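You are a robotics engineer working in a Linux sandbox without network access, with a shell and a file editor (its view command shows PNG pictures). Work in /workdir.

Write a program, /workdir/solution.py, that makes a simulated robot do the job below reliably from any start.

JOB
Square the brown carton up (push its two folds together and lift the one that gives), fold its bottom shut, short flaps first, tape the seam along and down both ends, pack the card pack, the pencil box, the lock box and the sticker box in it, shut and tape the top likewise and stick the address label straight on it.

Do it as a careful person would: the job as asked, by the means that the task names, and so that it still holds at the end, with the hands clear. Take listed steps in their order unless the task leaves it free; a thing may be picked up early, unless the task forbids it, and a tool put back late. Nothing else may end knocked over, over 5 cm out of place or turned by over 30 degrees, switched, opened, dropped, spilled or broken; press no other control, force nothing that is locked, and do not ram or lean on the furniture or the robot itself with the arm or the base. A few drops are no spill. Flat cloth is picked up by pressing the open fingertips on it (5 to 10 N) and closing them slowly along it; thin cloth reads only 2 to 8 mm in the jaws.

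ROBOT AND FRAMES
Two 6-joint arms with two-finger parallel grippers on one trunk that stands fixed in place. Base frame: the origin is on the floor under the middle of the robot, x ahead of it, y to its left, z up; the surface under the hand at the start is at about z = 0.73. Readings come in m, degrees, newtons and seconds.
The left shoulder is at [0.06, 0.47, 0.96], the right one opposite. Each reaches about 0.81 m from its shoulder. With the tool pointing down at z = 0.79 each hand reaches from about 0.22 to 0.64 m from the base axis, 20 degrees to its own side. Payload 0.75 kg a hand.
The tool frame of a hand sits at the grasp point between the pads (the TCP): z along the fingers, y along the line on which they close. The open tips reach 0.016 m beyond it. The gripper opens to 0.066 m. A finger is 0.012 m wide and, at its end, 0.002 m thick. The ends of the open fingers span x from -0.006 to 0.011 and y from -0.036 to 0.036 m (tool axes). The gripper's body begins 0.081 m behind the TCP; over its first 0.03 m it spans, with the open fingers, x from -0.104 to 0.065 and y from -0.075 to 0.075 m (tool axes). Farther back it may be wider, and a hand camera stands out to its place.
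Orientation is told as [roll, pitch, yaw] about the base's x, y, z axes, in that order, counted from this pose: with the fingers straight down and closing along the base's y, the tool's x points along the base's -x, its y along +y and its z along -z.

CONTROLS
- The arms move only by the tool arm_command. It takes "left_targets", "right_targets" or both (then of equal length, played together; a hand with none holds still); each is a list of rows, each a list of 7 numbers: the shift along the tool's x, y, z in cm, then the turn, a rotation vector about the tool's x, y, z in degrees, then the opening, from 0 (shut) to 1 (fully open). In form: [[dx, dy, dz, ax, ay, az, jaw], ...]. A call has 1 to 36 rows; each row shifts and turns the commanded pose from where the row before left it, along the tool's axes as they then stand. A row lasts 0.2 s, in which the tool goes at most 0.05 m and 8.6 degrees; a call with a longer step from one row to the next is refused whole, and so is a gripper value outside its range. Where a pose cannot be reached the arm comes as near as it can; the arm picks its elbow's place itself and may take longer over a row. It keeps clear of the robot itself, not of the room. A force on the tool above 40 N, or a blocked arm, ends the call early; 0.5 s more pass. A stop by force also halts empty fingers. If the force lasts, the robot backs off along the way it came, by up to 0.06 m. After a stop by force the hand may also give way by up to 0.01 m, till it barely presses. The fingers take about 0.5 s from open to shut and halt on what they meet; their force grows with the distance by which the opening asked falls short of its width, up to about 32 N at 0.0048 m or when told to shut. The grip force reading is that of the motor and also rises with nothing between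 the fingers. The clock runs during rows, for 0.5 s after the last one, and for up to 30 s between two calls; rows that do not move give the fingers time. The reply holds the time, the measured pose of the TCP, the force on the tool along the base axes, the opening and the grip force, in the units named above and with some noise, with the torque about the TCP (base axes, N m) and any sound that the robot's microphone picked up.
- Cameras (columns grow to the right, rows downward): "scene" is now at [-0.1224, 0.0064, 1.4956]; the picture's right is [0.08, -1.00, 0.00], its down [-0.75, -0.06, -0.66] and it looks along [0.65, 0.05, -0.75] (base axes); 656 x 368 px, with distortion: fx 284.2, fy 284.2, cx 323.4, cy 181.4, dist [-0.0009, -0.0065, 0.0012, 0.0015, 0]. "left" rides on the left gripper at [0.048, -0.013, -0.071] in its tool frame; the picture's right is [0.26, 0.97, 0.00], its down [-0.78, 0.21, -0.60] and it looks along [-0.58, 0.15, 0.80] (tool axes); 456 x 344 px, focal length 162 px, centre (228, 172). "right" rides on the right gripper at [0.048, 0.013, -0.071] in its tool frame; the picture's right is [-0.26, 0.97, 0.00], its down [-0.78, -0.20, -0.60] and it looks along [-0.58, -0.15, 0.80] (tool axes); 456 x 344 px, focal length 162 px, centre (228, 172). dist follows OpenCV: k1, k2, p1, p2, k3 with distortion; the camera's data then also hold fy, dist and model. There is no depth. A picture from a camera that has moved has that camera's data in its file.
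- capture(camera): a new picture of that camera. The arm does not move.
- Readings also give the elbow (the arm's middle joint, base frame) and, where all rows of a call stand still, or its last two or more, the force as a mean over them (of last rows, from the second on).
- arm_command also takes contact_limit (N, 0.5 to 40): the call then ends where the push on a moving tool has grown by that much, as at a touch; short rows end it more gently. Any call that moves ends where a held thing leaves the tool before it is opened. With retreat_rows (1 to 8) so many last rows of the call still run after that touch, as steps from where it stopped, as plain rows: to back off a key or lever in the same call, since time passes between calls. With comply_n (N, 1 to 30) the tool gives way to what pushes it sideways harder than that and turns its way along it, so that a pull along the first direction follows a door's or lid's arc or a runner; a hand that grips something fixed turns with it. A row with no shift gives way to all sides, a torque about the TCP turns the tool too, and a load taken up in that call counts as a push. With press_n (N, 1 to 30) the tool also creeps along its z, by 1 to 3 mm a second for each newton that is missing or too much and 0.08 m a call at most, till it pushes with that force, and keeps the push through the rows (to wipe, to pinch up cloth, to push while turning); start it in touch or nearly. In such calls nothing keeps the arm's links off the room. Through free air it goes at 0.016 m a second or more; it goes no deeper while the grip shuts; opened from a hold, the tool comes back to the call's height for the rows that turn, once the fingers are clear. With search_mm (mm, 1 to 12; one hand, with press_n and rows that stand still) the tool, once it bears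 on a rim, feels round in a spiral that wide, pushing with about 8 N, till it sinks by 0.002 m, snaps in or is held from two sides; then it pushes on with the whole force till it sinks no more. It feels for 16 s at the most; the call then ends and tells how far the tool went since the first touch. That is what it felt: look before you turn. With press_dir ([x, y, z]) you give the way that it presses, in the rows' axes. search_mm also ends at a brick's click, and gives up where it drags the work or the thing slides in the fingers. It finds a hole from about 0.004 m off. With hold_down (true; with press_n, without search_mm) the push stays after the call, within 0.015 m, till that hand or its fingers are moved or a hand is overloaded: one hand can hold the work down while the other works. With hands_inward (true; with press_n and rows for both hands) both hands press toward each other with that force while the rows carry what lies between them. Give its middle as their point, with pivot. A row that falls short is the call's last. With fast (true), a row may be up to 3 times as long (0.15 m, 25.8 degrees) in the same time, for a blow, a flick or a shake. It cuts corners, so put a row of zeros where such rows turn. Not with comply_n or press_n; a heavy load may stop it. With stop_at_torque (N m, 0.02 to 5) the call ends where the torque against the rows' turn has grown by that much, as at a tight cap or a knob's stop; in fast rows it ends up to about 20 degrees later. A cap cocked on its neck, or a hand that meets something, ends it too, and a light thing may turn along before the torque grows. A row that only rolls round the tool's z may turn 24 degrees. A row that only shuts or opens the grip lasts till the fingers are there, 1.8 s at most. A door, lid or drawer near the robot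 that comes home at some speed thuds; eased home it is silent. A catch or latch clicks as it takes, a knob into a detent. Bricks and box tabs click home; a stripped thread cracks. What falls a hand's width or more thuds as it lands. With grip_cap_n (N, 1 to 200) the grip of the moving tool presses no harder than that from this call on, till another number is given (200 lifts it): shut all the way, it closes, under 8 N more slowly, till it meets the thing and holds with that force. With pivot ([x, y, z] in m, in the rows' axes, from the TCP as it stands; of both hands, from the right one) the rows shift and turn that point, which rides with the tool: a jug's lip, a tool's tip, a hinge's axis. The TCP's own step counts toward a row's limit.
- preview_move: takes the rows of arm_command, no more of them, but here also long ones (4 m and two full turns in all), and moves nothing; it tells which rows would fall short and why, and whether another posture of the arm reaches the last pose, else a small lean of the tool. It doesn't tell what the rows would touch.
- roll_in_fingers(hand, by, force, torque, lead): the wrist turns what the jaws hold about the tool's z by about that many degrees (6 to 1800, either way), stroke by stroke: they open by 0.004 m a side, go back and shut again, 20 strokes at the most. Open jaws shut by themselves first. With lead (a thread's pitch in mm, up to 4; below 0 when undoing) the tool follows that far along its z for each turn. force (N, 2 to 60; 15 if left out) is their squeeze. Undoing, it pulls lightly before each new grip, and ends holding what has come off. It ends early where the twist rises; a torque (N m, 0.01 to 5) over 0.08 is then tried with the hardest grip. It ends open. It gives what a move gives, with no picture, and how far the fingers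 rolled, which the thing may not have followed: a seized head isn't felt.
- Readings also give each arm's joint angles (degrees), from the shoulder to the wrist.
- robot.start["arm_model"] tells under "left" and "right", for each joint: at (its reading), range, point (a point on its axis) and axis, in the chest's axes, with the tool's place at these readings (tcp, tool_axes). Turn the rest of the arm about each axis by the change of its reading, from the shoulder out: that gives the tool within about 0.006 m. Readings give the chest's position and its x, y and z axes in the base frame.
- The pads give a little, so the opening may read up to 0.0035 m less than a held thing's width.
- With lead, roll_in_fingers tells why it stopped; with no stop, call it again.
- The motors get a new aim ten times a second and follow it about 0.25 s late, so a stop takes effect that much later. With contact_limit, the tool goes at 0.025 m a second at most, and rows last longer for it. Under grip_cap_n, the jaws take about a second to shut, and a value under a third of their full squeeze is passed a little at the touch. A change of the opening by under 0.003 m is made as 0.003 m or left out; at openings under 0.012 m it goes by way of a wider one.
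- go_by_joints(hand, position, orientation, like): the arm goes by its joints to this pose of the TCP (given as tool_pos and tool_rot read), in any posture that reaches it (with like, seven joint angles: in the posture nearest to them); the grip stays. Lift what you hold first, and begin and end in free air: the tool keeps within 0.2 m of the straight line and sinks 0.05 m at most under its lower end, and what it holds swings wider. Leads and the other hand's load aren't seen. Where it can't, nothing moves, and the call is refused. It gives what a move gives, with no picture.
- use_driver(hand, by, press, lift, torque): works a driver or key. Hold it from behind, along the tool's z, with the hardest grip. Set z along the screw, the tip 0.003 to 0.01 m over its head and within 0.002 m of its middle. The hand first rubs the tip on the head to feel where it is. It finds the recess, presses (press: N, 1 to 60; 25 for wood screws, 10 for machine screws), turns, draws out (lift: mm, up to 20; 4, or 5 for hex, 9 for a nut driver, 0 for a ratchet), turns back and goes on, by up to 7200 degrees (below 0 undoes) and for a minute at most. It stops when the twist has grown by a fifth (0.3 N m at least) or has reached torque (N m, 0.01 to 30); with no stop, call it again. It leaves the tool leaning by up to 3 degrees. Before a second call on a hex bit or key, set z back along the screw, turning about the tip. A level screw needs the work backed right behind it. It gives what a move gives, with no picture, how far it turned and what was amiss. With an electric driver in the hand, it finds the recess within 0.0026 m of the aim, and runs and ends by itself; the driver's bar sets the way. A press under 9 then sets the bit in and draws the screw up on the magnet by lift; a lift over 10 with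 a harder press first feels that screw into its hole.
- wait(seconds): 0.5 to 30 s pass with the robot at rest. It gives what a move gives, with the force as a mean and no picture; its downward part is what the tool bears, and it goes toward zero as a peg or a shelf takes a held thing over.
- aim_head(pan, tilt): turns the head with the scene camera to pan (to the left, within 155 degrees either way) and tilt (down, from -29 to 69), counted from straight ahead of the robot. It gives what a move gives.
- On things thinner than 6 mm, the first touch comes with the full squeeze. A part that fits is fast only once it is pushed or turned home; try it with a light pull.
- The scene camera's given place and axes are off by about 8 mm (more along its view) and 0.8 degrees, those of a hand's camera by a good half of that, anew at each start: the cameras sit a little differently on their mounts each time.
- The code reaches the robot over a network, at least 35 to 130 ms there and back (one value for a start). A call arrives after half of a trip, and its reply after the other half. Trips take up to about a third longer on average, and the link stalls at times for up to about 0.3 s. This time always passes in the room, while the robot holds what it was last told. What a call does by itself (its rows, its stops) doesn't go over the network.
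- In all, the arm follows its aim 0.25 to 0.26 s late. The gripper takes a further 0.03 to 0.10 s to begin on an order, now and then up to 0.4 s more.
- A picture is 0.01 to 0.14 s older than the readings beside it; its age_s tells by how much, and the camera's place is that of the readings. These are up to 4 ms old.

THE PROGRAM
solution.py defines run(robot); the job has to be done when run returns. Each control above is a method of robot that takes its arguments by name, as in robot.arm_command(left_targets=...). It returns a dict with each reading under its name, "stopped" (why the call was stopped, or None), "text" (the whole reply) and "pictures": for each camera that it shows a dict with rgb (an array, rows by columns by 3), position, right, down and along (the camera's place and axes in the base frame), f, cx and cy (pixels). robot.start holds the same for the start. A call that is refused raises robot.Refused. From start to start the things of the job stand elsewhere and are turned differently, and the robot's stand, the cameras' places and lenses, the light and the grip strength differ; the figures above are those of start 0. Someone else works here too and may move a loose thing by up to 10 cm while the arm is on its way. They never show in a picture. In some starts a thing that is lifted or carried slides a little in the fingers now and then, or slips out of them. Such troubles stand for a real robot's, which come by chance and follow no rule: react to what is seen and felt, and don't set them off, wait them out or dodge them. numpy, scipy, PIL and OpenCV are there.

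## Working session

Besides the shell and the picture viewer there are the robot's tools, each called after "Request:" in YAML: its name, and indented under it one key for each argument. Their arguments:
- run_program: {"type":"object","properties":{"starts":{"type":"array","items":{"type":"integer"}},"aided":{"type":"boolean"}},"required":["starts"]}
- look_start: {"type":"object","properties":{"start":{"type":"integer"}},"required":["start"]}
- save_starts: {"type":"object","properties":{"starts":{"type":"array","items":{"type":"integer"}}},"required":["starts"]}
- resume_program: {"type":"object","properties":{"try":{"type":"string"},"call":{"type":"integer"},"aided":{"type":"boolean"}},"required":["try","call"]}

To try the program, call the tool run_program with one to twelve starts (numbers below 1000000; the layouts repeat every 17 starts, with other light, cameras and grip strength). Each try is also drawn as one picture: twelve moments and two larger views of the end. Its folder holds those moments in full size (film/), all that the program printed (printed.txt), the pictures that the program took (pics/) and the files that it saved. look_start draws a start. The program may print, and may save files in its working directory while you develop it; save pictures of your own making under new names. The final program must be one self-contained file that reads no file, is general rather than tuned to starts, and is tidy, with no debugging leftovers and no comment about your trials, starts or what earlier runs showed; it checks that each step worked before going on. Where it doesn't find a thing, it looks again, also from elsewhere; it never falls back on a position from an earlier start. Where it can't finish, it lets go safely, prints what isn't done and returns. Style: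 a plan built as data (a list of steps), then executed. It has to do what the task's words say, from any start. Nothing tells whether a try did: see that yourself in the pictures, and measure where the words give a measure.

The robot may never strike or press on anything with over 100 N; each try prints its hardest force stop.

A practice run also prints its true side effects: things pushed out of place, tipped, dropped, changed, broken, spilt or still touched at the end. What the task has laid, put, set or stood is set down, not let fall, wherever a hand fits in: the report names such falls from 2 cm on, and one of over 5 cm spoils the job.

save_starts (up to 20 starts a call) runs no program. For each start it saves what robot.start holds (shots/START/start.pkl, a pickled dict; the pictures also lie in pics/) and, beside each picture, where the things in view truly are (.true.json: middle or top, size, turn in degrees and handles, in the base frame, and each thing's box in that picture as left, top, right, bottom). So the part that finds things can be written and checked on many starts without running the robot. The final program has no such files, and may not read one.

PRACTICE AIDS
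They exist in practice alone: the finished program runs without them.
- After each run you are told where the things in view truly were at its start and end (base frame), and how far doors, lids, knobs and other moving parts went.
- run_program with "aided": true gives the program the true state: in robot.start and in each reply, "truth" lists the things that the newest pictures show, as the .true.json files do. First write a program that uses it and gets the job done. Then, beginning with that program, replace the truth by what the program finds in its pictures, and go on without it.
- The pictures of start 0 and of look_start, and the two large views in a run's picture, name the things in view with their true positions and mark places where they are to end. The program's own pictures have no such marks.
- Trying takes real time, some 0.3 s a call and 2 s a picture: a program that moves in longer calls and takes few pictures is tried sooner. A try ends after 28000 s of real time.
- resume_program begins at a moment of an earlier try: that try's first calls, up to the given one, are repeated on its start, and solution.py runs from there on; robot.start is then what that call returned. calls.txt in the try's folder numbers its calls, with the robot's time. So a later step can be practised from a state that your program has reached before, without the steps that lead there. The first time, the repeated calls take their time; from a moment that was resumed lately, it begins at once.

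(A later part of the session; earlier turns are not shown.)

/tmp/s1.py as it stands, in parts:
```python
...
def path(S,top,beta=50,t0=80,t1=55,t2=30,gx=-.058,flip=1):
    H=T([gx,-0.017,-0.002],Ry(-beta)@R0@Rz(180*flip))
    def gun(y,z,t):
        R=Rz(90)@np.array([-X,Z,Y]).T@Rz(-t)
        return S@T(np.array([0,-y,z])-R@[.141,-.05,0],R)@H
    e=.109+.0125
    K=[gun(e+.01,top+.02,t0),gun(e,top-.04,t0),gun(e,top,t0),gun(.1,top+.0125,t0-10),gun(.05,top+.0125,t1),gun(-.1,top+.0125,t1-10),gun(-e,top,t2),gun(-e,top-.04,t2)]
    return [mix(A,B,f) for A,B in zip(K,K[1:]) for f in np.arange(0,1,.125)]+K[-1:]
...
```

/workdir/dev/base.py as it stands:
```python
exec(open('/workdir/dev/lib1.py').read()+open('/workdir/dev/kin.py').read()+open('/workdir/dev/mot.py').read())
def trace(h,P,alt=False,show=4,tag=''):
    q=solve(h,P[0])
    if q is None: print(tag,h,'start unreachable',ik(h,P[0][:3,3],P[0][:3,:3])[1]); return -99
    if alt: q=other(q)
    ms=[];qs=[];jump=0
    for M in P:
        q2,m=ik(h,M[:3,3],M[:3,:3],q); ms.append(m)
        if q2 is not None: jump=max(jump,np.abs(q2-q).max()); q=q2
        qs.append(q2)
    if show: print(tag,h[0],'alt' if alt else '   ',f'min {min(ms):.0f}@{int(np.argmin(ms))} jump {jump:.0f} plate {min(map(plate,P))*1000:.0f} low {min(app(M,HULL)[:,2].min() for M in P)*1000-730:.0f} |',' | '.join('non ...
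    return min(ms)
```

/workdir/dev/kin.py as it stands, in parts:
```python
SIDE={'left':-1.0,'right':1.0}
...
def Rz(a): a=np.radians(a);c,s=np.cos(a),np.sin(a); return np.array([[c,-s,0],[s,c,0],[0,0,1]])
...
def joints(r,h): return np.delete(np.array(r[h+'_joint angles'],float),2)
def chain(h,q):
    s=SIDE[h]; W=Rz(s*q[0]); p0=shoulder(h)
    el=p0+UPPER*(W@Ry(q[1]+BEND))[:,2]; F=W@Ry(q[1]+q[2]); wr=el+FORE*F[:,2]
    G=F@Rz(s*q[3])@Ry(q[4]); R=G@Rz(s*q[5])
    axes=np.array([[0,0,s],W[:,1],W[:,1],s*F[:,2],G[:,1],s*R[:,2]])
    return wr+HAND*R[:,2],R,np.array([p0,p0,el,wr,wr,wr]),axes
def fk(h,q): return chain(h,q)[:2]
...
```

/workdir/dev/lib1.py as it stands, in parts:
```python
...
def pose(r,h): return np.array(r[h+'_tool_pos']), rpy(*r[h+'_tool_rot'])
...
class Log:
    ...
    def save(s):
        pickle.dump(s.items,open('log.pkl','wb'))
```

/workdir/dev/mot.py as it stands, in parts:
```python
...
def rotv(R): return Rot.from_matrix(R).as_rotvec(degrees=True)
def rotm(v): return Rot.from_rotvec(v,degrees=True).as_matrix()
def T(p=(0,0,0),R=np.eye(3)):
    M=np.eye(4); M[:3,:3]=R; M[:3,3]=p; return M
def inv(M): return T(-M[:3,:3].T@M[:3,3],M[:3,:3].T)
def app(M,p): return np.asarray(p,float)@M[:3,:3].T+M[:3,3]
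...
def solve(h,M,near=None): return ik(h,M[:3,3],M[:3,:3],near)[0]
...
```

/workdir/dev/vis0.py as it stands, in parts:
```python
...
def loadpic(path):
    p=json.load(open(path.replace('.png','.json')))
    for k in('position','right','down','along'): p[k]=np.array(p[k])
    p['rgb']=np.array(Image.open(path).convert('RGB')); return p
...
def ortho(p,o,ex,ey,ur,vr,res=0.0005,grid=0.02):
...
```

```bash
cd /workdir && ls runs/071_start4 runs/071_start4/pics | head -30; python3 - <<'EOF'
import pickle
L=pickle.load(open('/workdir/runs/071_start4/log.pkl','rb'))
for n,k,r in L[3:7]:
    print(n,k if n!='arm_command' else '', list(r['pictures']))
    if n=='capture':
        for t in r['truth']: print('  ',t)
        print(r['pictures'])
        if k['camera']=='left': break
EOF
```

```text
runs/071_start4:
calls.txt
film
film.png
log.pkl
marks.pkl
pics
printed.txt
solution.py

runs/071_start4/pics:
000_left.json
000_left.png
000_right.json
000_right.png
000_scene.json
000_scene.png
003_scene.json
003_scene.png
005_left.json
005_left.png
006_right.json
006_right.png
007_scene.json
007_scene.png
009_left.json
009_left.png
010_right.json
010_right.png
013_left.json
capture {'camera': 'scene'} ['scene']
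   {'name': 'card pack', 'centre': [0.268, 0.144, 0.742], 'size': [0.092, 0.056, 0.024], 'yaw': -98.0, 'tilt': 0, 'foot_top_z': [0.73, 0.754]}
   {'name': 'brown carton inside', 'top': [0.347, -0.125, 0.808], 'size': [0.198, 0.138], 'yaw': -90.0}
   {'name': 'pencil box', 'centre': [0.395, 0.068, 0.739], 'size': [0.096, 0.046, 0.018], 'yaw': -7.0, 'tilt': 0, 'foot_top_z': [0.73, 0.748]}
   {'name': 'lock box', 'centre': [0.321, 0.248, 0.746], 'size': [0.062, 0.042, 0.032], 'yaw': 62.0, 'tilt': 0, 'foot_top_z': [0.73, 0.762]}
   {'name': 'sticker box', 'centre': [0.466, 0.265, 0.744], 'size': [0.054, 0.054, 0.028], 'yaw': -93.0, 'tilt': 0, 'foot_top_z': [0.73, 0.758]}
   {'name': 'address label', 'centre': [0.53, 0.11, 0.806], 'size': [0.076, 0.06, 0.0], 'yaw': -90.0, 'tilt': 0, 'foot_top_z': [0.805, 0.806]}
   {'name': 'brown carton back wall', 'centre': [0.387, -0.275, 0.741], 'moves': 'turns', 'axis': [-1.0, 0.0, 0.0], 'pivot': [0.387, -0.38, 0.739], 'now': 178.0, 'shut_open': [90.0, 0.0]}
   {'name': 'brown carton back bottom flap', 'centre': [0.303, -0.275, 0.741], 'handles': [[0.273, -0.309, 0.741]], 'moves': 'turns', 'axis': [0.0, -1.0, 0.0], 'pivot': [0.341, -0.275, 0.741], 'now': 0.0, 'shut_open': [90.0, 0.0]}
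   {'name': 'brown carton back top flap', 'centre': [0.471, -0.275, 0.741], 'handles': [[0.501, -0.275, 0.741]], 'moves': 'turns', 'axis': [0.0, 1.0, 0.0], 'pivot': [0.433, -0.275, 0.741], 'now': 0.0, 'shut_open': [90.0, 0.0]}
   {'name': 'brown carton front bottom flap', 'centre': [0.303, -0.125, 0.732], 'handles': [[0.273, -0.091, 0.732]], 'moves': 'turns', 'axis': [0.0, 1.0, 0.0], 'pivot': [0.341, -0.125, 0.732], 'now': 0.0, 'shut_open': [90.0, 0.0]}
   {'name': 'brown carton left bottom flap', 'centre': [0.307, -0.095, 0.738], 'handles': [[0.277, -0.119, 0.739]], 'moves': 'turns', 'axis': [0.0, -1.0, 0.03], 'pivot': [0.345, -0.095, 0.738], 'now': 0.0, 'shut_open': [90.0, 0.0]}
   {'name': 'brown carton left wall', 'centre': [0.387, -0.095, 0.738], 'moves': 'turns', 'axis': [-1.0, 0.0, 0.0], 'pivot': [0.387, -0.17, 0.739], 'now': 2.0, 'shut_open': [90.0, 0.0]}
   {'name': 'brown carton front top flap', 'centre': [0.471, -0.125, 0.732], 'handles': [[0.501, -0.125, 0.732]], 'moves': 'turns', 'axis': [0.0, -1.0, 0.0], 'pivot': [0.433, -0.125, 0.732], 'now': 0.0, 'shut_open': [90.0, 0.0]}
   {'name': 'red tape gun', 'centre': [0.406, -0.526, 0.759], 'size': [0.307, 0.125, 0.058], 'yaw': 10.0, 'tilt': 0, 'foot_top_z': [0.73, 0.788], 'handles': [[0.317, -0.559, 0.759]]}
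   {'name': 'brown carton left top flap', 'centre': [0.467, -0.095, 0.738], 'handles': [[0.497, -0.095, 0.738]], 'moves': 'turns', 'axis': [0.0, 1.0, -0.03], 'pivot': [0.429, -0.095, 0.738], 'now': 0.0, 'shut_open': [90.0, 0.0]}
   {'name': 'label feeder', 'centre': [0.583, 0.11, 0.767], 'size': [0.12, 0.118, 0.075], 'yaw': -90.0, 'tilt': 0, 'foot_top_z': [0.73, 0.805]}
{'scene': {'position': array([-0.1263, -0.0115,  1.4911]), 'right': array([-0.1409, -0.99  ,  0.    ]), 'down': array([-0.7807,  0.1111, -0.615 ]), 'along': array([ 0.6088, -0.0866, -0.7885]), 'f': 263.3, 'cx': 323.4, 'cy': 181.4, 'fy': 263.3, 'dist': array([-0.0009, -0.0065,  0.0012,  0.0015,  0.    ]), 'model': 'radial', 'age_s': 0.075}}
arm_command  []
capture {'camera': 'left'} ['left']
   {'name': 'brown carton', 'centre': [0.387, -0.125, 0.732], 'size': [0.21, 0.091, 0.004], 'yaw': -90.0, 'tilt': 0, 'foot_top_z': [0.73, 0.733]}
   {'name': 'card pack', 'centre': [0.268, 0.144, 0.742], 'size': [0.092, 0.056, 0.024], 'yaw': -98.0, 'tilt': 0, 'foot_top_z': [0.73, 0.754]}
   {'name': 'brown carton inside', 'top': [0.347, -0.125, 0.808], 'size': [0.198, 0.138], 'yaw': -90.0}
   {'name': 'pencil box', 'centre': [0.395, 0.068, 0.739], 'size': [0.096, 0.046, 0.018], 'yaw': -7.0, 'tilt': 0, 'foot_top_z': [0.73, 0.748]}
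   {'name': 'lock box', 'centre': [0.321, 0.248, 0.746], 'size': [0.062, 0.042, 0.032], 'yaw': 62.0, 'tilt': 0, 'foot_top_z': [0.73, 0.762]}
   {'name': 'sticker box', 'centre': [0.466, 0.265, 0.744], 'size': [0.054, 0.054, 0.028], 'yaw': -93.0, 'tilt': 0, 'foot_top_z': [0.73, 0.758]}
   {'name': 'address label', 'centre': [0.53, 0.11, 0.806], 'size': [0.076, 0.06, 0.0], 'yaw': -90.0, 'tilt': 0, 'foot_top_z': [0.805, 0.806]}
   {'name': 'brown carton left wall', 'centre': [0.387, -0.095, 0.738], 'moves': 'turns', 'axis': [-1.0, 0.0, 0.0], 'pivot': [0.387, -0.17, 0.739], 'now': 2.0, 'shut_open': [90.0, 0.0]}
   {'name': 'brown carton front top flap', 'centre': [0.471, -0.125, 0.732], 'handles': [[0.501, -0.125, 0.732]], 'moves': 'turns', 'axis': [0.0, -1.0, 0.0], 'pivot': [0.433, -0.125, 0.732], 'now': 0.0, 'shut_open': [90.0, 0.0]}
   {'name': 'brown carton left top flap', 'centre': [0.467, -0.095, 0.738], 'handles': [[0.497, -0.095, 0.738]], 'moves': 'turns', 'axis': [0.0, 1.0, -0.03], 'pivot': [0.429, -0.095, 0.738], 'now': 0.0, 'shut_open': [90.0, 0.0]}
   {'name': 'label feeder', 'centre': [0.583, 0.11, 0.767], 'size': [0.12, 0.118, 0.075], 'yaw': -90.0, 'tilt': 0, 'foot_top_z': [0.73, 0.805]}
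   {'name': 'brown carton back wall', 'centre': [0.387, -0.275, 0.741], 'moves': 'turns', 'axis': [-1.0, 0.0, 0.0], 'pivot': [0.387, -0.38, 0.739], 'now': 178.0, 'shut_open': [90.0, 0.0]}
   {'name': 'brown carton back top flap', 'centre': [0.471, -0.275, 0.741], 'handles': [[0.501, -0.275, 0.741]], 'moves': 'turns', 'axis': [0.0, 1.0, 0.0], 'pivot': [0.433, -0.275, 0.741], 'now': 0.0, 'shut_open': [90.0, 0.0]}
   {'name': 'brown carton left bottom flap', 'centre': [0.307, -0.095, 0.738], 'handles': [[0.277, -0.119, 0.739]], 'moves': 'turns', 'axis': [0.0, -1.0, 0.03], 'pivot': [0.345, -0.095, 0.738], 'now': 0.0, 'shut_open': [90.0, 0.0]}
   {'name': 'brown carton front bottom flap', 'centre': [0.303, -0.125, 0.732], 'handles': [[0.273, -0.091, 0.732]], 'moves': 'turns', 'axis': [0.0, 1.0, 0.0], 'pivot': [0.341, -0.125, 0.732], 'now': 0.0, 'shut_open': [90.0, 0.0]}
   {'name': 'brown carton back bottom flap', 'centre': [0.303, -0.275, 0.741], 'handles': [[0.273, -0.309, 0.741]], 'moves': 'turns', 'axis': [0.0, -1.0, 0.0], 'pivot': [0.341, -0.275, 0.741], 'now': 0.0, 'shut_open': [90.0, 0.0]}
{'left': {'position': array([0.389 , 0.3179, 0.8929]), 'right': array([ 0.5361,  0.3632, -0.762 ]), 'down': array([ 0.8287, -0.0547,  0.5569]), 'along': array([ 0.1606, -0.9301, -0.3303]), 'f': 161.8, 'cx': 228.0, 'cy': 172.0, 'age_s': 0.068}}
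```

```bash
cd /workdir && python3 - <<'EOF'
from PIL import Image
import numpy as np,glob
rows=[]
for d,c in (('071_start4','right'),('071_start9','left'),('071_start29','right')):
    f=sorted(glob.glob(f'runs/{d}/pics/*_{c}.png'))[1:13:4]
    rows.append(np.hstack([np.array(Image.open(x).convert('RGB')) for x in f]))
Image.fromarray(np.vstack(rows)).save('v/a.png')
ims=[np.array(Image.open(sorted(glob.glob(f'runs/{d}/pics/*_scene.png'))[1]).convert('RGB')) for d in('071_start4','071_start9','071_start16','071_start29')]
Image.fromarray(np.vstack([np.hstack(ims[:2]),np.hstack(ims[2:])])).save('v/b.png')
EOF
```

```text
(no output)
```

View /workdir/v/a.png

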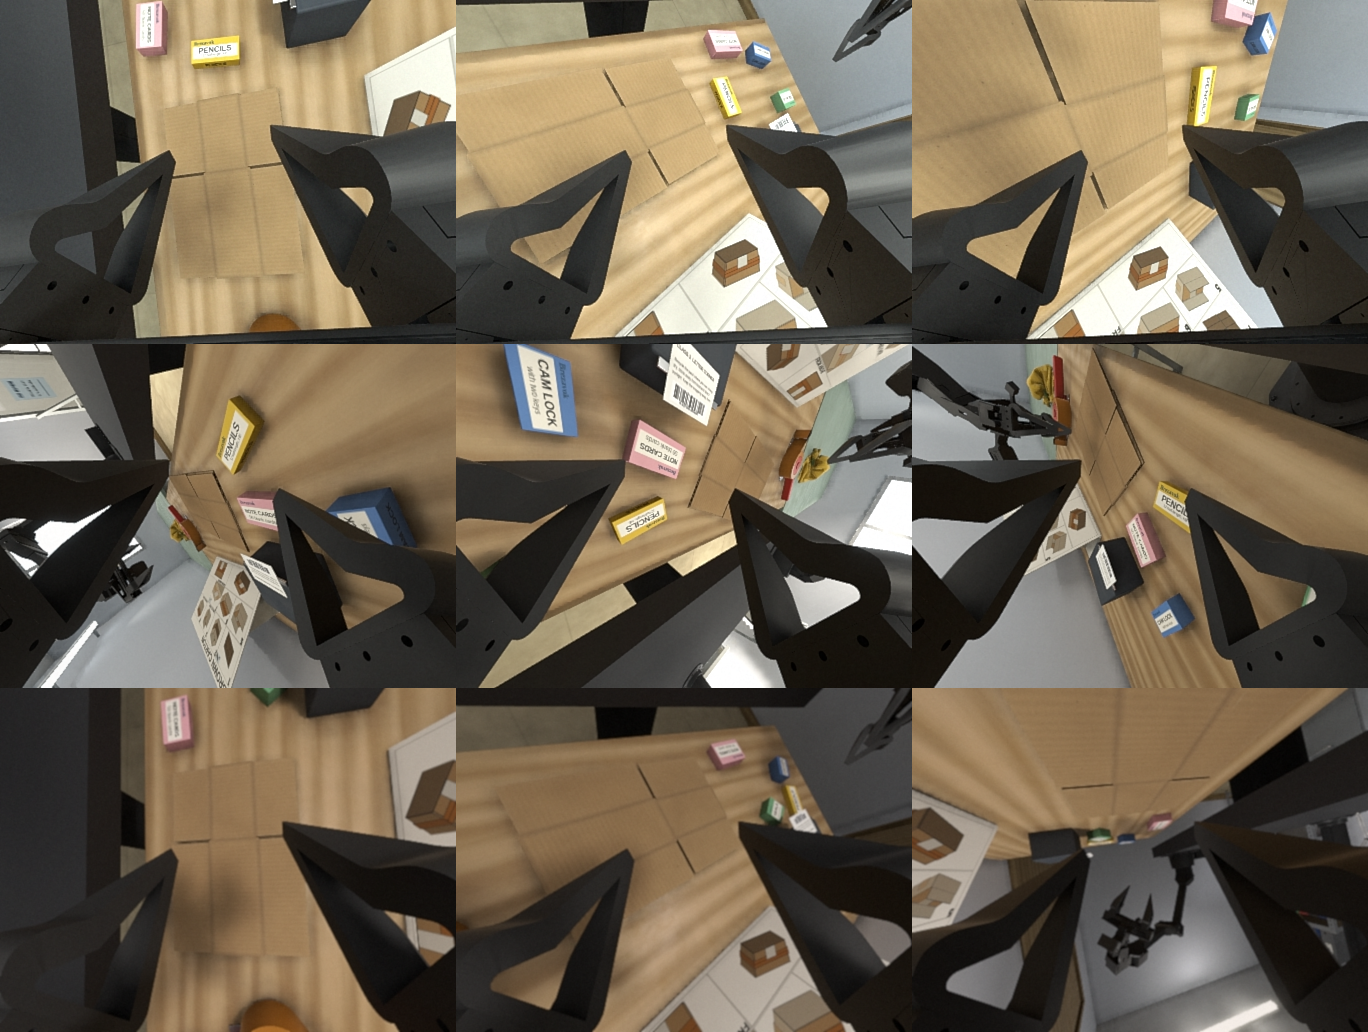

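View /workdir/v/b.png

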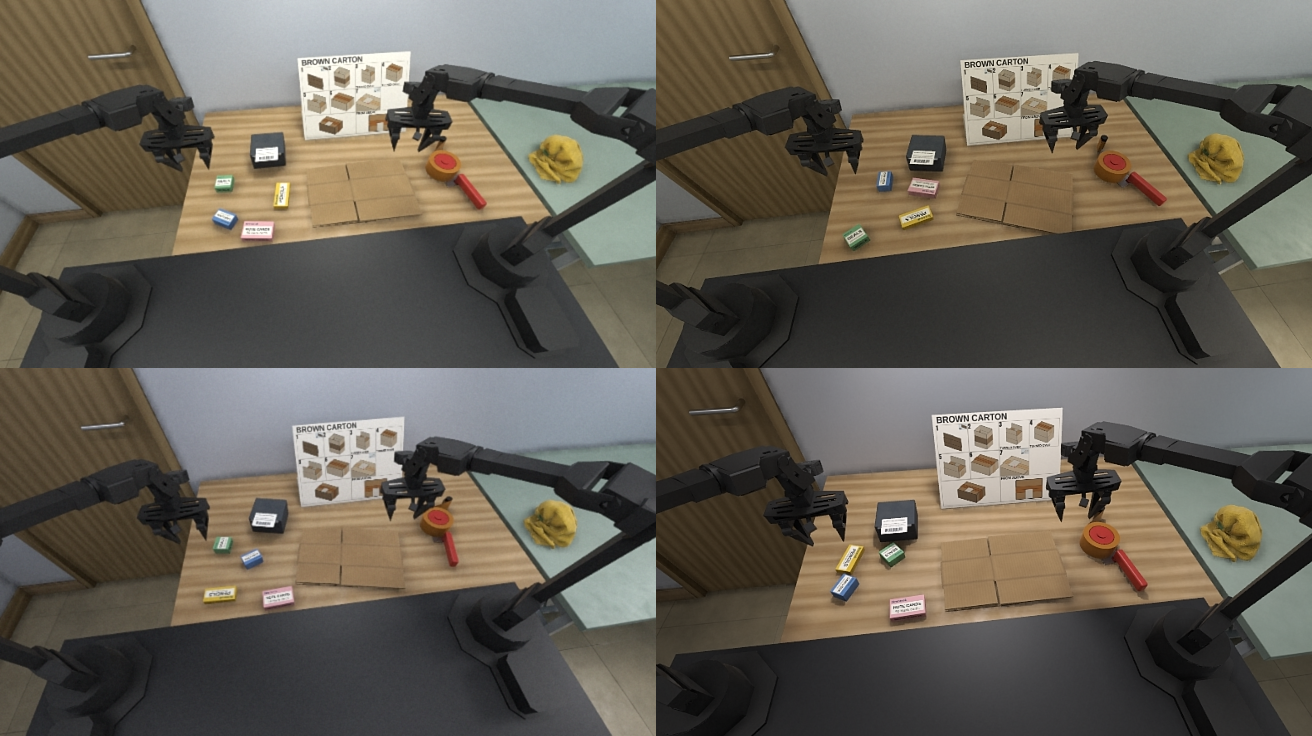

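```bash
cd /workdir && cat > /tmp/t.py <<'EOF'
exec(open('/workdir/dev/base.py').read()); exec(open('/workdir/dev/vis0.py').read())
import glob
ims=[]
for d,c,k in(('071_start4','right',1),('071_start29','right',1),('071_start4','scene',1)):
    f=sorted(glob.glob(f'runs/{d}/pics/*_{c}.png'))[k]; p=loadpic(f)
    y=-.125 if d.endswith('t4') else -.075
    im=ortho(p,[.387,y,.741],[0,-1,0],[1,0,0],(-.15,.31),(-.16,.16),.001,0)
    im=np.clip((im.astype(float)-im[100:200,100:300].mean((0,1)))*2.5+128,0,255).astype(np.uint8)
    ims.append(im)
Image.fromarray(np.hstack(ims)).save('v/a.png')
for s in range(0,17,2):
    st=pickle.load(open(f'shots/{s}/start.pkl','rb')); print(s,[(c,p['f'],p['cx'],p['cy'],p['rgb'].shape[:2],'dist' in p) for c,p in st['pictures'].items()])
for d in glob.glob('runs/071*'): print(d,[(json.load(open(f'{d}/pics/000_{c}.json'))['f']) for c in('left','right','scene')])
EOF
python3 /tmp/t.py
```

```text
0 [('scene', 284.2, 323.4, 181.4, (368, 656), True), ('right', 161.8, 228.0, 172.0, (344, 456), False), ('left', 161.8, 228.0, 172.0, (344, 456), False)]
2 [('scene', 243.0, 323.4, 181.4, (368, 656), True), ('right', 161.8, 228.0, 172.0, (344, 456), False), ('left', 161.8, 228.0, 172.0, (344, 456), False)]
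4 [('scene', 263.3, 323.4, 181.4, (368, 656), True), ('right', 161.8, 228.0, 172.0, (344, 456), False), ('left', 161.8, 228.0, 172.0, (344, 456), False)]
6 [('scene', 241.6, 323.4, 181.4, (368, 656), True), ('right', 161.8, 228.0, 172.0, (344, 456), False), ('left', 161.8, 228.0, 172.0, (344, 456), False)]
8 [('scene', 283.4, 323.4, 181.4, (368, 656), True), ('right', 161.8, 228.0, 172.0, (344, 456), False), ('left', 161.8, 228.0, 172.0, (344, 456), False)]
10 [('scene', 318.2, 323.4, 181.4, (368, 656), True), ('right', 161.8, 228.0, 172.0, (344, 456), False), ('left', 161.8, 228.0, 172.0, (344, 456), False)]
12 [('scene', 268.4, 323.4, 181.4, (368, 656), True), ('right', 161.8, 228.0, 172.0, (344, 456), False), ('left', 161.8, 228.0, 172.0, (344, 456), False)]
14 [('scene', 266.0, 323.4, 181.4, (368, 656), True), ('right', 161.8, 228.0, 172.0, (344, 456), False), ('left', 161.8, 228.0, 172.0, (344, 456), False)]
16 [('scene', 270.4, 323.4, 181.4, (368, 656), True), ('right', 161.8, 228.0, 172.0, (344, 456), False), ('left', 161.8, 228.0, 172.0, (344, 456), False)]
runs/071_start4 [161.8, 161.8, 263.3]
runs/071_start12 [161.8, 161.8, 268.4]
runs/071_start29 [161.8, 161.8, 314.6]
runs/071_start9 [161.8, 161.8, 277.4]
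runs/071_start21 [161.8, 161.8, 302.6]
runs/071_start16 [161.8, 161.8, 270.4]
```

View /workdir/v/a.png

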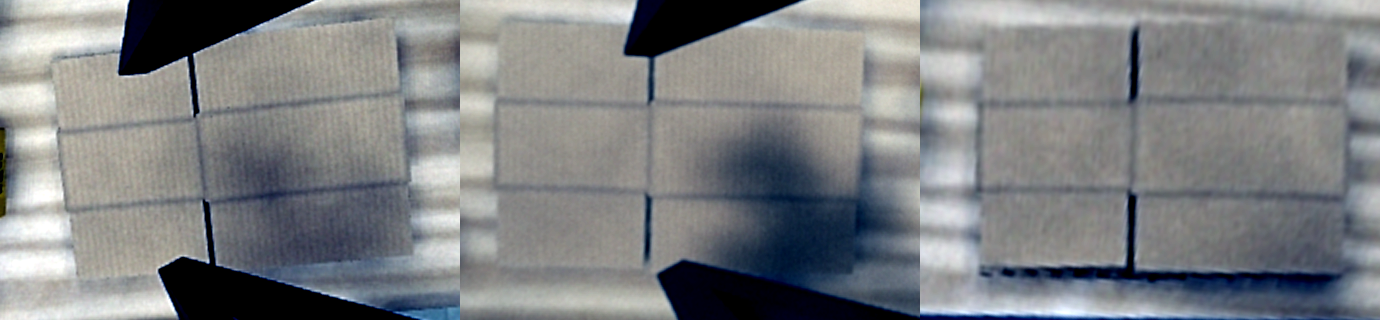

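```bash
cd /workdir && cat > dev/vis.py <<'EOF'
# ---------------------------------------------------------------- pictures and edge fitting
from scipy.ndimage import gaussian_filter1d, maximum_filter1d
from scipy.optimize import least_squares


def camera_place(picture):
    axes = np.array([picture["right"], picture["down"], picture["along"]], float).T
    u, _, v = np.linalg.svd(axes)
    return T(picture["position"], u @ v)


class View:
    """A picture, where its camera stood, and which of its pixels the robot does not cover."""

    def __init__(self, picture, place):
        self.place, self.rgb = place, np.asarray(picture["rgb"])
        self.focal = np.array([picture["f"], picture.get("fy", picture["f"])], float)
        self.centre = np.array([picture["cx"], picture["cy"]], float) - 0.5
        self.lens = np.array(picture.get("dist", np.zeros(5)), float)
        r, g, b = np.moveaxis(np.log(self.rgb.astype(np.float32) + 12), 2, 0)
        self.tones = np.dstack([(r + g + b) / 3, 1.5 * (r - g), 1.0 * (g - b)])
        soft = cv2.GaussianBlur(self.rgb, (0, 0), 1).astype(np.float32)
        top, low = soft.max(2), soft.min(2)
        robot = ((top < 100) & (top - low < 9 + 0.12 * top)).astype(np.uint8)
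        robot = cv2.morphologyEx(robot, cv2.MORPH_OPEN, np.ones((5, 5), np.uint8))
        self.robot = robot > 0
        self.free = 1 - cv2.dilate(robot, np.ones((3, 3), np.uint8)).astype(np.float32)

    def pixels(self, points, place=None):
        local = app(inv(self.place if place is None else place), points)
        x, y = np.moveaxis(local[..., :2] / np.maximum(local[..., 2:], 0.01), -1, 0)
        k1, k2, p1, p2, k3 = self.lens
        r2 = np.minimum(x * x + y * y, 4)
        gain = 1 + r2 * (k1 + r2 * (k2 + r2 * k3))
        bent = [x * gain + 2 * p1 * x * y + p2 * (r2 + 2 * x * x), y * gain + 2 * p2 * x * y + p1 * (r2 + 2 * y * y)]
        return np.stack(bent, -1) * self.focal + self.centre

    def on_level(self, pixels, height):
        """The points at this height that the pixels show."""
        matrix = np.array([[self.focal[0], 0, self.centre[0]], [0, self.focal[1], self.centre[1]], [0, 0, 1]])
        flat = cv2.undistortPoints(np.array(pixels, np.float64).reshape(-1, 1, 2), matrix, self.lens)[:, 0]
        rays = np.c_[flat, np.ones(len(flat))] @ self.place[:3, :3].T
        return self.place[:3, 3] + rays * ((height - self.place[2, 3]) / np.minimum(rays[:, 2:], -1e-3))

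    def sample(self, image, pixels):
        grid = np.asarray(pixels, np.float32)
        flat = grid.reshape(-1, grid.shape[-2], 2)
        got = cv2.remap(image, flat, None, cv2.INTER_LINEAR, borderValue=0)
        return got.reshape(grid.shape[:-1] + image.shape[2:])

    def edge_strength(self, ends, reach):
        """For each short line: how much of an edge or dark streak runs beside it, pixel by pixel, 0 to 1."""
        run = ends[:, 1] - ends[:, 0]
        normal = run[:, ::-1] * [-1, 1] / np.linalg.norm(run, axis=1, keepdims=True)
        along = ends[:, None, 0] + run[:, None] * np.linspace(0.05, 0.95, 10)[:, None]
        grid = along[:, :, None] + normal[:, None, None] * np.arange(-reach - 3, reach + 4)[:, None]
        tones = self.sample(self.tones, grid).mean(1)
        step = gaussian_filter1d(tones, 1.1, axis=1, order=1) * 1.1
        streak = gaussian_filter1d(tones[..., 0], 1.1, axis=1, order=2).clip(0) * 1.5
        energy = np.sqrt((step ** 2).sum(2) + streak ** 2)
        hidden = maximum_filter1d(1 - self.sample(self.free, grid).mean(1), 5, axis=1) > 0.05
        return normal, (energy / (energy + 0.014))[:, 3:-3], hidden[:, 3:-3]


def covered(eye, points, faces):
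    """Which points lie behind one of the faces (parallelograms), seen from the eye."""
    if not len(faces):
        return np.zeros(len(points), bool)
    corner, u, v = faces[:, 0], faces[:, 1] - faces[:, 0], faces[:, 3] - faces[:, 0]
    normal = np.cross(u, v)
    rays = points - eye
    share = ((corner - eye) * normal).sum(1) / (rays @ normal.T + 1e-12)
    hit = eye + rays[:, None] * share[..., None] - corner
    area = (normal ** 2).sum(1)
    a, b = (hit * np.cross(v, normal)).sum(2) / area, (hit * np.cross(normal, u)).sum(2) / area
    before = (1 - share) * np.linalg.norm(rays, axis=1)[:, None] > 0.005
    return (before & (share > 0) & (a > 0) & (a < 1) & (b > 0) & (b < 1)).any(1)


class Pieces:
    """The edges of a shape that a view should show, cut into short lines."""

    def __init__(self, view, shape, place=None, length=14):
        self.view = view
        edges, faces = shape
        place = view.place if place is None else place
        spans = np.linalg.norm(np.diff(view.pixels(edges, place), axis=1)[:, 0], axis=1)
        counts = np.clip(np.minimum(spans / length, np.linalg.norm(edges[:, 1] - edges[:, 0], axis=1) / 0.018), 1, 12).astype(int)
        self.edge = np.repeat(np.arange(len(edges)), counts)
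        self.share = np.concatenate([0.04 + 0.92 * (np.arange(n)[:, None] + [0, 1]) / n for n in counts])
        points = self.points(edges)
        ends = view.pixels(points, place)
        height, width = view.free.shape
        keep = ((ends > 2) & (ends < [width - 3, height - 3])).all((1, 2))
        keep &= (app(inv(place), points)[..., 2] > 0.03).all(1) & (np.linalg.norm(ends[:, 1] - ends[:, 0], axis=1) > 4)
        keep &= ~covered(place[:3, 3], points.reshape(-1, 3), faces).reshape(-1, 2).any(1)
        self.edge, self.share, self.ends = self.edge[keep], self.share[keep], ends[keep]

    def points(self, edges):
        start, end = edges[self.edge, :1], edges[self.edge, 1:]
        return start + (end - start) * self.share[..., None]

    def look(self, reach):
        self.normal, self.strength, self.hidden = self.view.edge_strength(self.ends, reach)
        self.reach = reach

    def shift(self, edges, place=None):
        """How far each piece has gone across itself, in pixels, when the edges lie like this."""
        middle = self.view.pixels(self.points(edges).mean(1), place)
        return ((middle - self.ends.mean(1)) * self.normal).sum(1)

    def nearest_edges(self):
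        """Where the edge beside each piece lies, and how much to trust it."""
        self.look(4)
        strength = np.where(self.hidden, 0, self.strength)
        peak = (strength[:, 1:-1] >= strength[:, :-2]) & (strength[:, 1:-1] >= strength[:, 2:])
        at = (strength[:, 1:-1] * peak * np.exp(-np.arange(-3, 4) ** 2 / 40)).argmax(1) + 1
        rows = np.arange(len(at))
        left, top, right = (self.strength[rows, at + k] for k in (-1, 0, 1))
        self.found = at - 4 + np.clip((right - left) / np.maximum(4 * top - 2 * left - 2 * right, 1e-6), -0.5, 0.5)
        self.trust = np.clip((top - 0.25) / 0.35, 0, 1) * peak[rows, at - 1] * ~self.hidden[rows, at]


class Fit:
    """Numbers that lay a shape's edges on the edges seen in the views."""

    def __init__(self, views, shape, guess, spread, places=None, search=True):
        self.views, self.shape = views, shape
        self.places = places or (lambda values: [view.place for view in views])
        self.guess, self.spread = np.array(guess, float), np.array(spread, float)
        self.values, self.score, self.seen, self.doubt = self.guess.copy(), 0.0, 0, self.spread
        for narrow in (1.0, 0.35) if search else ():
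            self.search(narrow)
        for _ in range(3):
            self.refine()

    def cut(self):
        shape = self.shape(self.values)
        return [(k, pieces) for k, place in enumerate(self.places(self.values))
                for pieces in [Pieces(self.views[k], shape, place)] if len(pieces.edge)]

    def slopes(self, parts):
        def shifts(values):
            edges, places = self.shape(values)[0], self.places(values)
            return np.concatenate([pieces.shift(edges, places[k]) for k, pieces in parts])

        here = shifts(self.values)
        return here, np.array([(shifts(self.values + step) - here) * 20 for step in np.diag(self.spread / 20)]).T

    def search(self, narrow):
        parts = self.cut()
        if not parts:
            return
        for _, pieces in parts:
            pieces.look(1)
        here, slopes = self.slopes(parts)
        reach = int(np.clip(2.5 * narrow * np.percentile(np.linalg.norm(slopes, axis=1), 85), 5, 70))
        for _, pieces in parts:
            pieces.look(reach)
        strength = np.concatenate([np.where(pieces.hidden, 0.4, pieces.strength) for _, pieces in parts])
        random = np.random.default_rng(0)
        rows, start = np.arange(len(here)), (self.values - self.guess) / self.spread
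        best, width = np.zeros((1, len(start))), narrow
        for blur in np.geomspace(max(reach / 10, 1), 0.7, 6):
            soft = gaussian_filter1d(maximum_filter1d(strength, 1 + 2 * int(blur / 1.5), axis=1), blur, axis=1)
            soft[:, [0, -1]] = 0.25
            tries = best[random.integers(len(best), size=3000)]
            tries = np.vstack([best, tries + random.normal(size=tries.shape) * width * (random.random(tries.shape) < 0.7)])
            at = np.clip(np.rint(tries @ slopes.T + here + reach), 0, 2 * reach).astype(int)
            merit = soft[rows, at].sum(1) - 0.25 * ((tries + start) ** 2).sum(1)
            best, width = tries[np.argsort(-merit)[:40]], width * 0.55
        self.values = self.values + best[0] * self.spread

    def refine(self):
        parts = self.parts = self.cut()
        if not parts:
            return
        for _, pieces in parts:
            pieces.nearest_edges()
        here, slopes = self.slopes(parts)
        wanted = np.concatenate([pieces.found for _, pieces in parts]) - here
        trust = np.concatenate([pieces.trust for _, pieces in parts])
        start, step = (self.values - self.guess) / self.spread, np.zeros(len(self.guess))
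        for _ in range(6):
            miss = wanted - slopes @ step
            weight = trust / (1 + (miss / 0.9) ** 2)
            normal = slopes.T @ (slopes * weight[:, None]) + np.eye(len(step))
            step = np.linalg.solve(normal, slopes.T @ (weight * wanted) - start)
        self.values = self.values + step * self.spread
        self.doubt = np.sqrt(np.diag(np.linalg.inv(normal))) * self.spread
        shown = ~np.concatenate([pieces.hidden[:, 4] for _, pieces in parts])
        self.seen = int(shown.sum())
        self.score = float((trust * np.exp(-(miss / 1.6) ** 2)).sum() / (self.seen + 2))


def outline(faces):
    return np.stack([faces, np.roll(faces, -1, axis=1)], 2).reshape(-1, 2, 3)


def box_shape(place, size):
    """A box that stands on the origin of its place."""
    ring = np.array([[1, 1, 0], [-1, 1, 0], [-1, -1, 0], [1, -1, 0]]) * np.divide(size, 2)
    low, high = app(place, ring), app(place, ring + [0, 0, size[2]])
    sides = np.stack([low, np.roll(low, -1, 0), np.roll(high, -1, 0), high], 1)
    return np.vstack([outline(np.array([low, high])), np.stack([low, high], 1)]), np.vstack([[high], sides])


def flat_shape(place):
    """The flat carton; its place is under the middle of the lower long wall, y toward the left fold."""
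    lines = [[[x, y0, z0], [x, y1, z1]] for x in (-0.121, -0.044, 0.044, 0.121)
             for y0, z0, y1, z1 in ((0.104, 0.008, -0.044, 0.012), (-0.046, 0.012, -0.254, 0.012))]
    lines += [[[x0, y, z], [x1, y, z]] for y, z in ((0.105, 0.006), (-0.045, 0.012), (-0.255, 0.010))
              for x0, x1 in ((-0.121, -0.046), (-0.044, 0.044), (0.046, 0.121))]
    return app(place, lines), np.zeros((0, 4, 3))


def joined(shapes):
    return tuple(np.concatenate(part) for part in zip(*shapes))


def on_table(values):
    return T([values[0], values[1], TABLE], Rz(values[2]))


def nudged(place, values):
    return T(place[:3, 3] + values[:3], rotm(values[3:6]) @ place[:3, :3])


TABLE = 0.73
EOF
cat > dev/dbg.py <<'EOF'
exec(open('/workdir/dev/base.py').read()); exec(open('/workdir/dev/vis.py').read())
import glob,os
from PIL import Image
def load(run):
    """list of (call, camera, picture, reply)"""
    d=glob.glob('/workdir/runs/'+run)[0]; out=[]
    for i,(n,k,r) in enumerate(pickle.load(open(d+'/log.pkl','rb'))):
        for c,p in r['pictures'].items():
            f=glob.glob(f'{d}/pics/*_{c}.json'); f=[x for x in sorted(f) if np.allclose(json.load(open(x))['position'],p['position'],atol=1e-4) and abs(json.load(open(x)).get('age_s',0)-p.get('age_s',0))<1e-4]
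            if f: out.append((i,c,dict(p,rgb=np.array(Image.open(f[0].replace('.json','.png')).convert('RGB'))),r))
    return out
def draw(view,shape,place=None,s=2,crop=None,mask=False):
    im=view.rgb.copy()
    if mask: im[view.free<.5]=(im[view.free<.5]*.5+[0,0,90]).astype(np.uint8)
    im=cv2.resize(im,None,fx=s,fy=s,interpolation=cv2.INTER_CUBIC); P=Pieces(view,shape,place)
    if len(P.edge):
        P.nearest_edges()
        for e,f,t,h in zip(P.ends,P.found,P.trust,P.hidden[:,4]):
            a,b=((e+.5)*s-.5)*16; a,b=a*.75+b*.25,a*.25+b*.75
            cv2.line(im,tuple(a.astype(int)),tuple(b.astype(int)),(0,120,255) if h else (0,255,0) if t>.4 and abs(f)<1.5 else (255,0,0),1,cv2.LINE_AA,4)
    if crop: im=im[int(crop[1]*s):int(crop[3]*s),int(crop[0]*s):int(crop[2]*s)]
    return im
def sheet(ims,cols,name='a'):
    h=max(i.shape[0] for i in ims); w=max(i.shape[1] for i in ims); ims=[np.pad(i,((0,h-i.shape[0]),(0,w-i.shape[1]),(0,0))) for i in ims]; ims+=[ims[0]*0]*(-len(ims)%cols)
    Image.fromarray(np.vstack([np.hstack(ims[i:i+cols]) for i in range(0,len(ims),cols)])).save(f'/workdir/v/{name}.png')
ITEMS=('card pack','pencil box','lock box','sticker box')
def true_world(tr):
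    c=tr['brown carton inside']; R=Rz(c['yaw']+90); S=[flat_shape(T(np.array([*c['top'][:2],0.73])+R@[0.04,0,0],R))]
    for n in ITEMS: t=tr[n]; S.append(box_shape(on_table([*t['centre'][:2],t['yaw']]),t['size']))
    t=tr['label feeder']; S.append((np.zeros((0,2,3)),box_shape(on_table([*t['centre'][:2],t['yaw']]),t['size'])[1]))
    return joined(S)
EOF
cat > /tmp/t.py <<'EOF'
exec(open('/workdir/dev/dbg.py').read())
res={}
for run in sorted(glob.glob('/workdir/runs/071*')):
    run=os.path.basename(run); L=load(run); tr={}
    for *_,r in L: tr.update({t['name']:t for t in r['truth']})
    W=true_world(tr); ims=[]; t0=time.time()
    for i,c,p,r in L:
        v=View(p,camera_place(p))
        F=[Fit([v],lambda x:W,np.r_[0,0,0,v.place[:3,:3]@[0,0,a]],[.006]*3+[1. if c=='scene' else 2.5]*3,lambda x:[nudged(v.place,x)]) for a in((0,) if c=='scene' else(0,-4,4))]
        f=max(F,key=lambda f:f.score); pl=nudged(v.place,f.values)
        res.setdefault(run,[]).append((c,pl,f.score,f.seen,f.doubt,r,p,v.place))
        if c=='scene' and i<9: print(run,i,c,(f.values[:3]*1000).round(0),f.values[3:].round(1),round(f.score,2),f.seen,(f.doubt[:3]*1000).round(1))
        if c!='scene': ims.append(draw(v,W,pl,1,mask=True)); cv2.putText(ims[-1],f'{f.score:.2f} {f.seen}',(5,20),0,.6,(255,255,0))
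    print(time.time()-t0,np.round([x[2] for x in res[run]],1))
    if run.endswith('t29'): sheet(ims[2:14],4)
pickle.dump(res,open('/tmp/cal.pkl','wb'))
EOF
python3 /tmp/t.py
```

```text
071_start12 0 scene [ 2. -0.  3.] [ 0.4 -0.8  0.3] 0.7 66 [4.4 5.2 4.2]
071_start12 3 scene [ 1. -0.  3.] [ 0.4 -0.9  0.2] 0.76 66 [4.3 5.1 4.2]
071_start12 7 scene [1. 1. 2.] [ 0.4 -0.9  0.1] 0.77 63 [4.3 5.1 4.3]
5.15444803237915 [0.7 0.7 0.7 0.8 0.8 0.7 0.8 0.7 0.8 0.8 0.7 0.8 0.8 0.8 0.7 0.8 0.8 0.7 0.8 0.7 0.7 0.7 0.7 0.7 0.8 0.8 0.8 0.8 0.7 0.7 0.7 0.8 0.8 0.8 0.8 0.7]
071_start16 0 scene [-3.  2.  5.] [ 0.3  0.6 -0. ] 0.76 70 [4.1 4.9 4.2]
071_start16 3 scene [-6.  1.  8.] [ 0.2  0.8 -0. ] 0.78 69 [4.2 5.  4.1]
071_start16 7 scene [-5.  2.  7.] [ 0.2  0.8 -0.2] 0.77 65 [4.3 5.1 4. ]
5.009902000427246 [0.8 0.7 0.7 0.8 0.8 0.7 0.8 0.9 0.7 0.9 0.7 0.8 0.7 0.8 0.7 0.7 0.8 0.7 0.8 0.7 0.8 0.7 0.8 0.7 0.8 0.8 0.7 0.8 0.8 0.9 0.8 0.8 0.7 0.8 0.8 0.8]
071_start21 0 scene [-3. -1.  5.] [-0.3 -0.7  0.5] 0.73 74 [4.1 5.  3.9]
071_start21 3 scene [-3. -2.  5.] [-0.4 -0.7  0.5] 0.73 72 [4.1 4.9 3.9]
071_start21 7 scene [-3. -1.  6.] [-0.4 -0.6  0.5] 0.74 69 [4.2 5.  3.9]
5.2005934715271 [0.7 0.7 0.7 0.7 0.8 0.8 0.7 0.8 0.8 0.8 0.8 0.8 0.7 0.9 0.8 0.8 0.8 0.7 0.8 0.8 0.8 0.7 0.8 0.7 0.8 0.8 0.7 0.8 0.7 0.9 0.8 0.8 0.7 0.8 0.8 0.8]
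071_start29 0 scene [-7. -0.  8.] [-0.3 -0.4  1.1] 0.71 74 [4.1 4.9 4.2]
071_start29 3 scene [-6.  0.  7.] [-0.4 -0.2  1.1] 0.72 75 [4.1 4.8 4. ]
071_start29 7 scene [-6. -0.  7.] [-0.4 -0.2  1. ] 0.72 72 [4.2 4.9 3.9]
5.2240259647369385 [0.7 0.7 0.7 0.7 0.8 0.7 0.7 0.8 0.7 0.7 0.7 0.8 0.7 0.8 0.7 0.7 0.8 0.7 0.8 0.8 0.7 0.7 0.8 0.7 0.8 0.8 0.8 0.8 0.6 0.7 0.7 0.8 0.7 0.8 0.8 0.7]
071_start4 0 scene [ 2.  1. -7.] [-0.2  0.8  1.3] 0.74 71 [4.3 5.1 4.1]
071_start4 3 scene [ 4.  1. -8.] [0.  0.8 1.3] 0.72 67 [4.4 5.1 4.2]
071_start4 7 scene [ 3. -0. -6.] [0.1 0.8 1.3] 0.7 64 [4.5 5.2 4.3]
4.799200534820557 [0.7 0.7 0.8 0.7 0.8 0.8 0.7 0.8 0.7 0.8 0.8 0.8 0.8 0.8 0.8 0.7 0.8 0.7 0.8 0.7 0.9 0.7 0.8 0.8 0.7 0.8 0.7 0.8 0.7 0.8 0.8 0.8 0.7 0.8 0.8 0.8]
071_start9 0 scene [-1.  1.  1.] [0.1 0.3 0.1] 0.77 67 [4.2 5.1 3.7]
071_start9 3 scene [ 0.  0. -0.] [0.1 0.3 0.1] 0.76 68 [4.4 5.2 3.6]
071_start9 7 scene [ 0. -0.  0.] [0.2 0.3 0.1] 0.75 68 [4.4 5.2 3.6]
4.631659507751465 [0.8 0.7 0.8 0.8 0.8 0.7 0.7 0.8 0.7 0.8 0.7 0.8 0.7 0.8 0.7 0.7 0.8 0.7 0.8 0.7 0.8 0.7 0.8 0.7 0.8 0.8 0.7 0.8 0.7 0.8 0.7 0.8 0.7 0.7 0.8 0.7]
```

View /workdir/v/a.png

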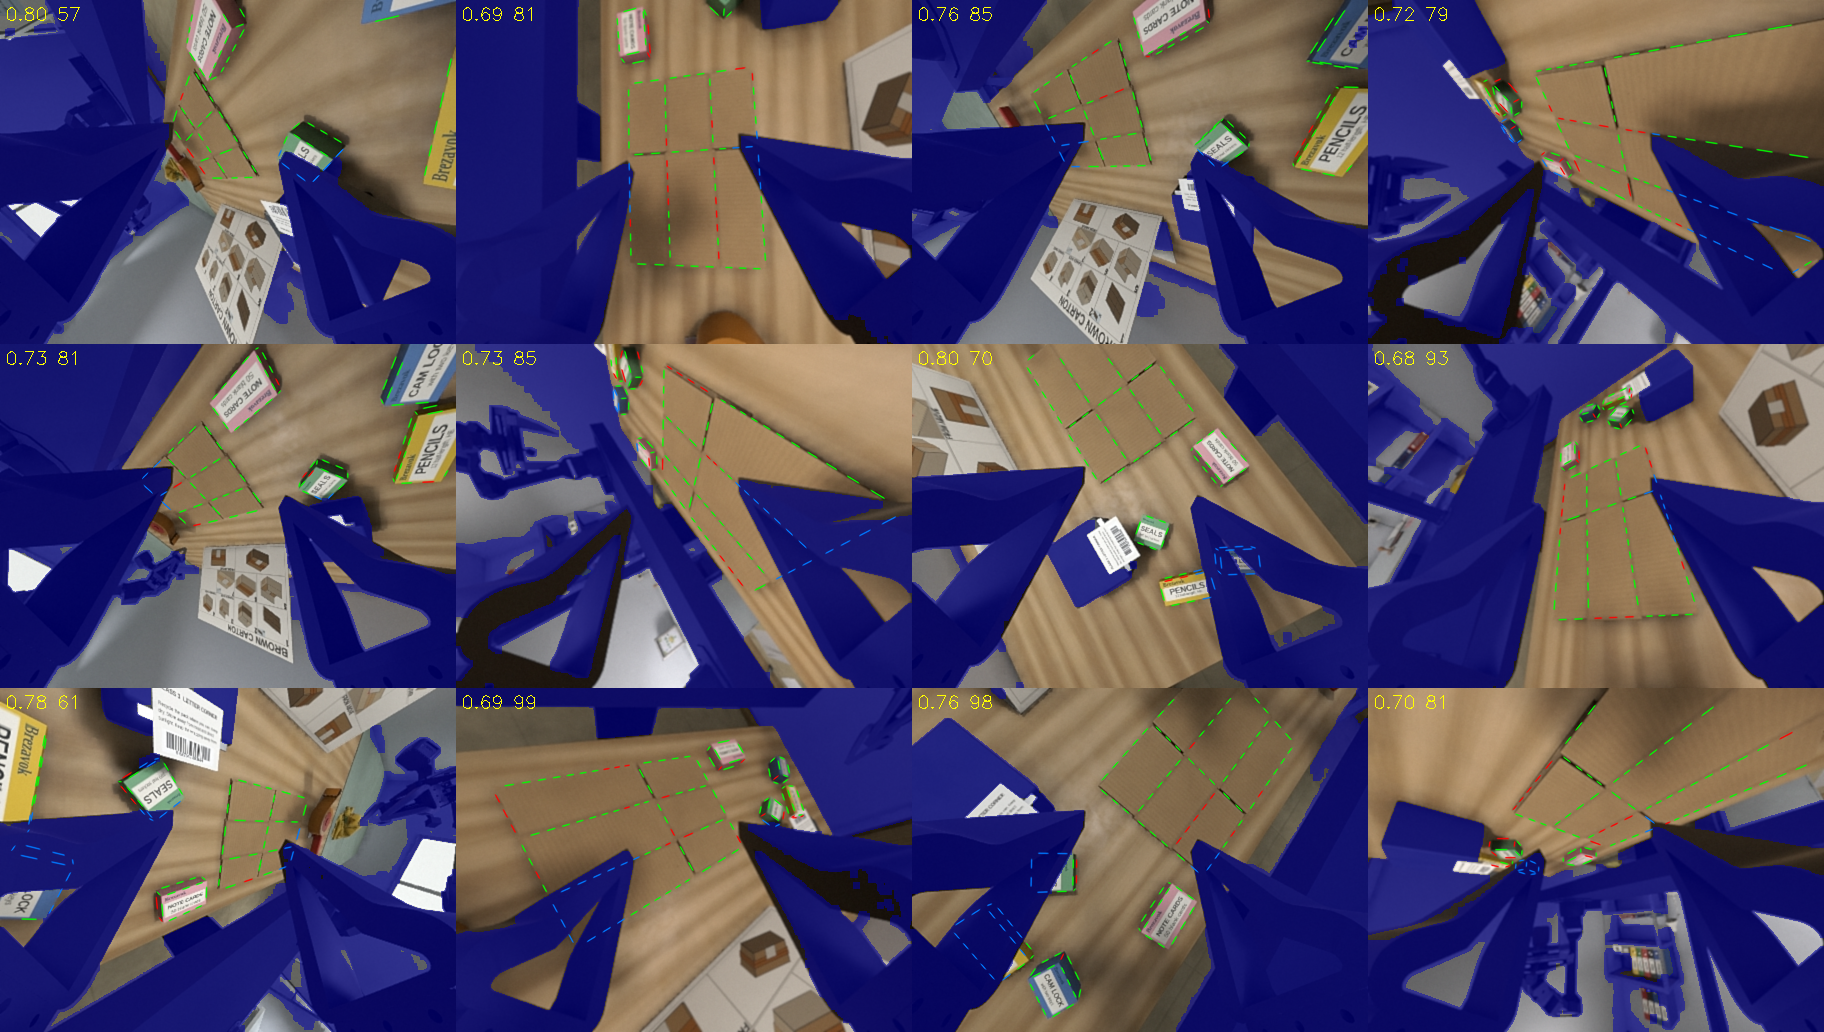

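```bash
cd /workdir && cat > /tmp/t.py <<'EOF'
exec(open('/workdir/dev/dbg.py').read())
res=pickle.load(open('/tmp/cal.pkl','rb'))
def grav(h,q):
    p,R,pts,ax=chain(h,q); el,wr=pts[2],pts[3]
    ms=[(.8,(pts[1]+el)/2,1),(.9,(el+wr)/2,2),(.6,wr+.09*R[:,2],4),(.15,wr+.11*R[:,2]+.02*R[:,0],5)]
    t=np.zeros(6)
    for m,c,last in ms:
        for j in range(last+1): t[j]+=ax[j]@np.cross(c-pts[j],[0,0,-9.81*m])
    return t
for mode in range(4):
  print('mode',mode)
  for run,L in res.items():
    for h in SIDE:
        D=[(pl,joints(r,h),T(*pose(r,h)),v0,sc,db) for c,pl,sc,seen,db,r,p,v0 in L if c==h]
        def model(x,q,M,v0):
            dq=x[:6].copy(); g=grav(h,q)
            if mode==1: dq+=g*x[12:18]
            if mode>=2: dq+=np.tanh(g/[1,.3,.3,.05,.05,.02])*x[12:18]
            if mode==3: dq+=g*x[18:24]
            A=T(*fk(h,q+dq))@inv(T(*fk(h,q)))@M
            return A@nudged(inv(M)@v0,np.r_[x[6:9]/1000,x[9:12]])
        def f(x):
            o=[]
            for pl,q,M,v0,sc,db in D:
                N=model(x,q,M,v0); o+=[*(pl[:3,3]-N[:3,3])*1000/1.5,*rotv(pl[:3,:3]@N[:3,:3].T)/.3]
            return np.r_[o,x[:6]/2,x[6:9]/4,x[9:12]/.5,x[12:]/1.5]
        r=least_squares(f,np.zeros(24),loss='soft_l1'); e=r.fun[:len(D)*6].reshape(-1,6)*([1.5]*3+[.3]*3)
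        print(run[9:].ljust(2),h[0],'off',r.x[:6].round(1),'cam',r.x[6:12].round(1),*(['g',r.x[12:18].round(2)] if mode else []),'rms',np.sqrt((e**2).mean(0)).round(1))
EOF
python3 /tmp/t.py | sed 's/  */ /g'
```

```text
mode 0Traceback (most recent call last):
  File "/tmp/t.py", line 14, in <module>
    D=[(pl,joints(r,h),T(*pose(r,h)),v0,sc,db) for c,pl,sc,seen,db,r,p,v0 in L if c==h]
           ~~~~~~^^^^^
  File "<string>", line 34, in joints
KeyError: 'left_joint angles'
```

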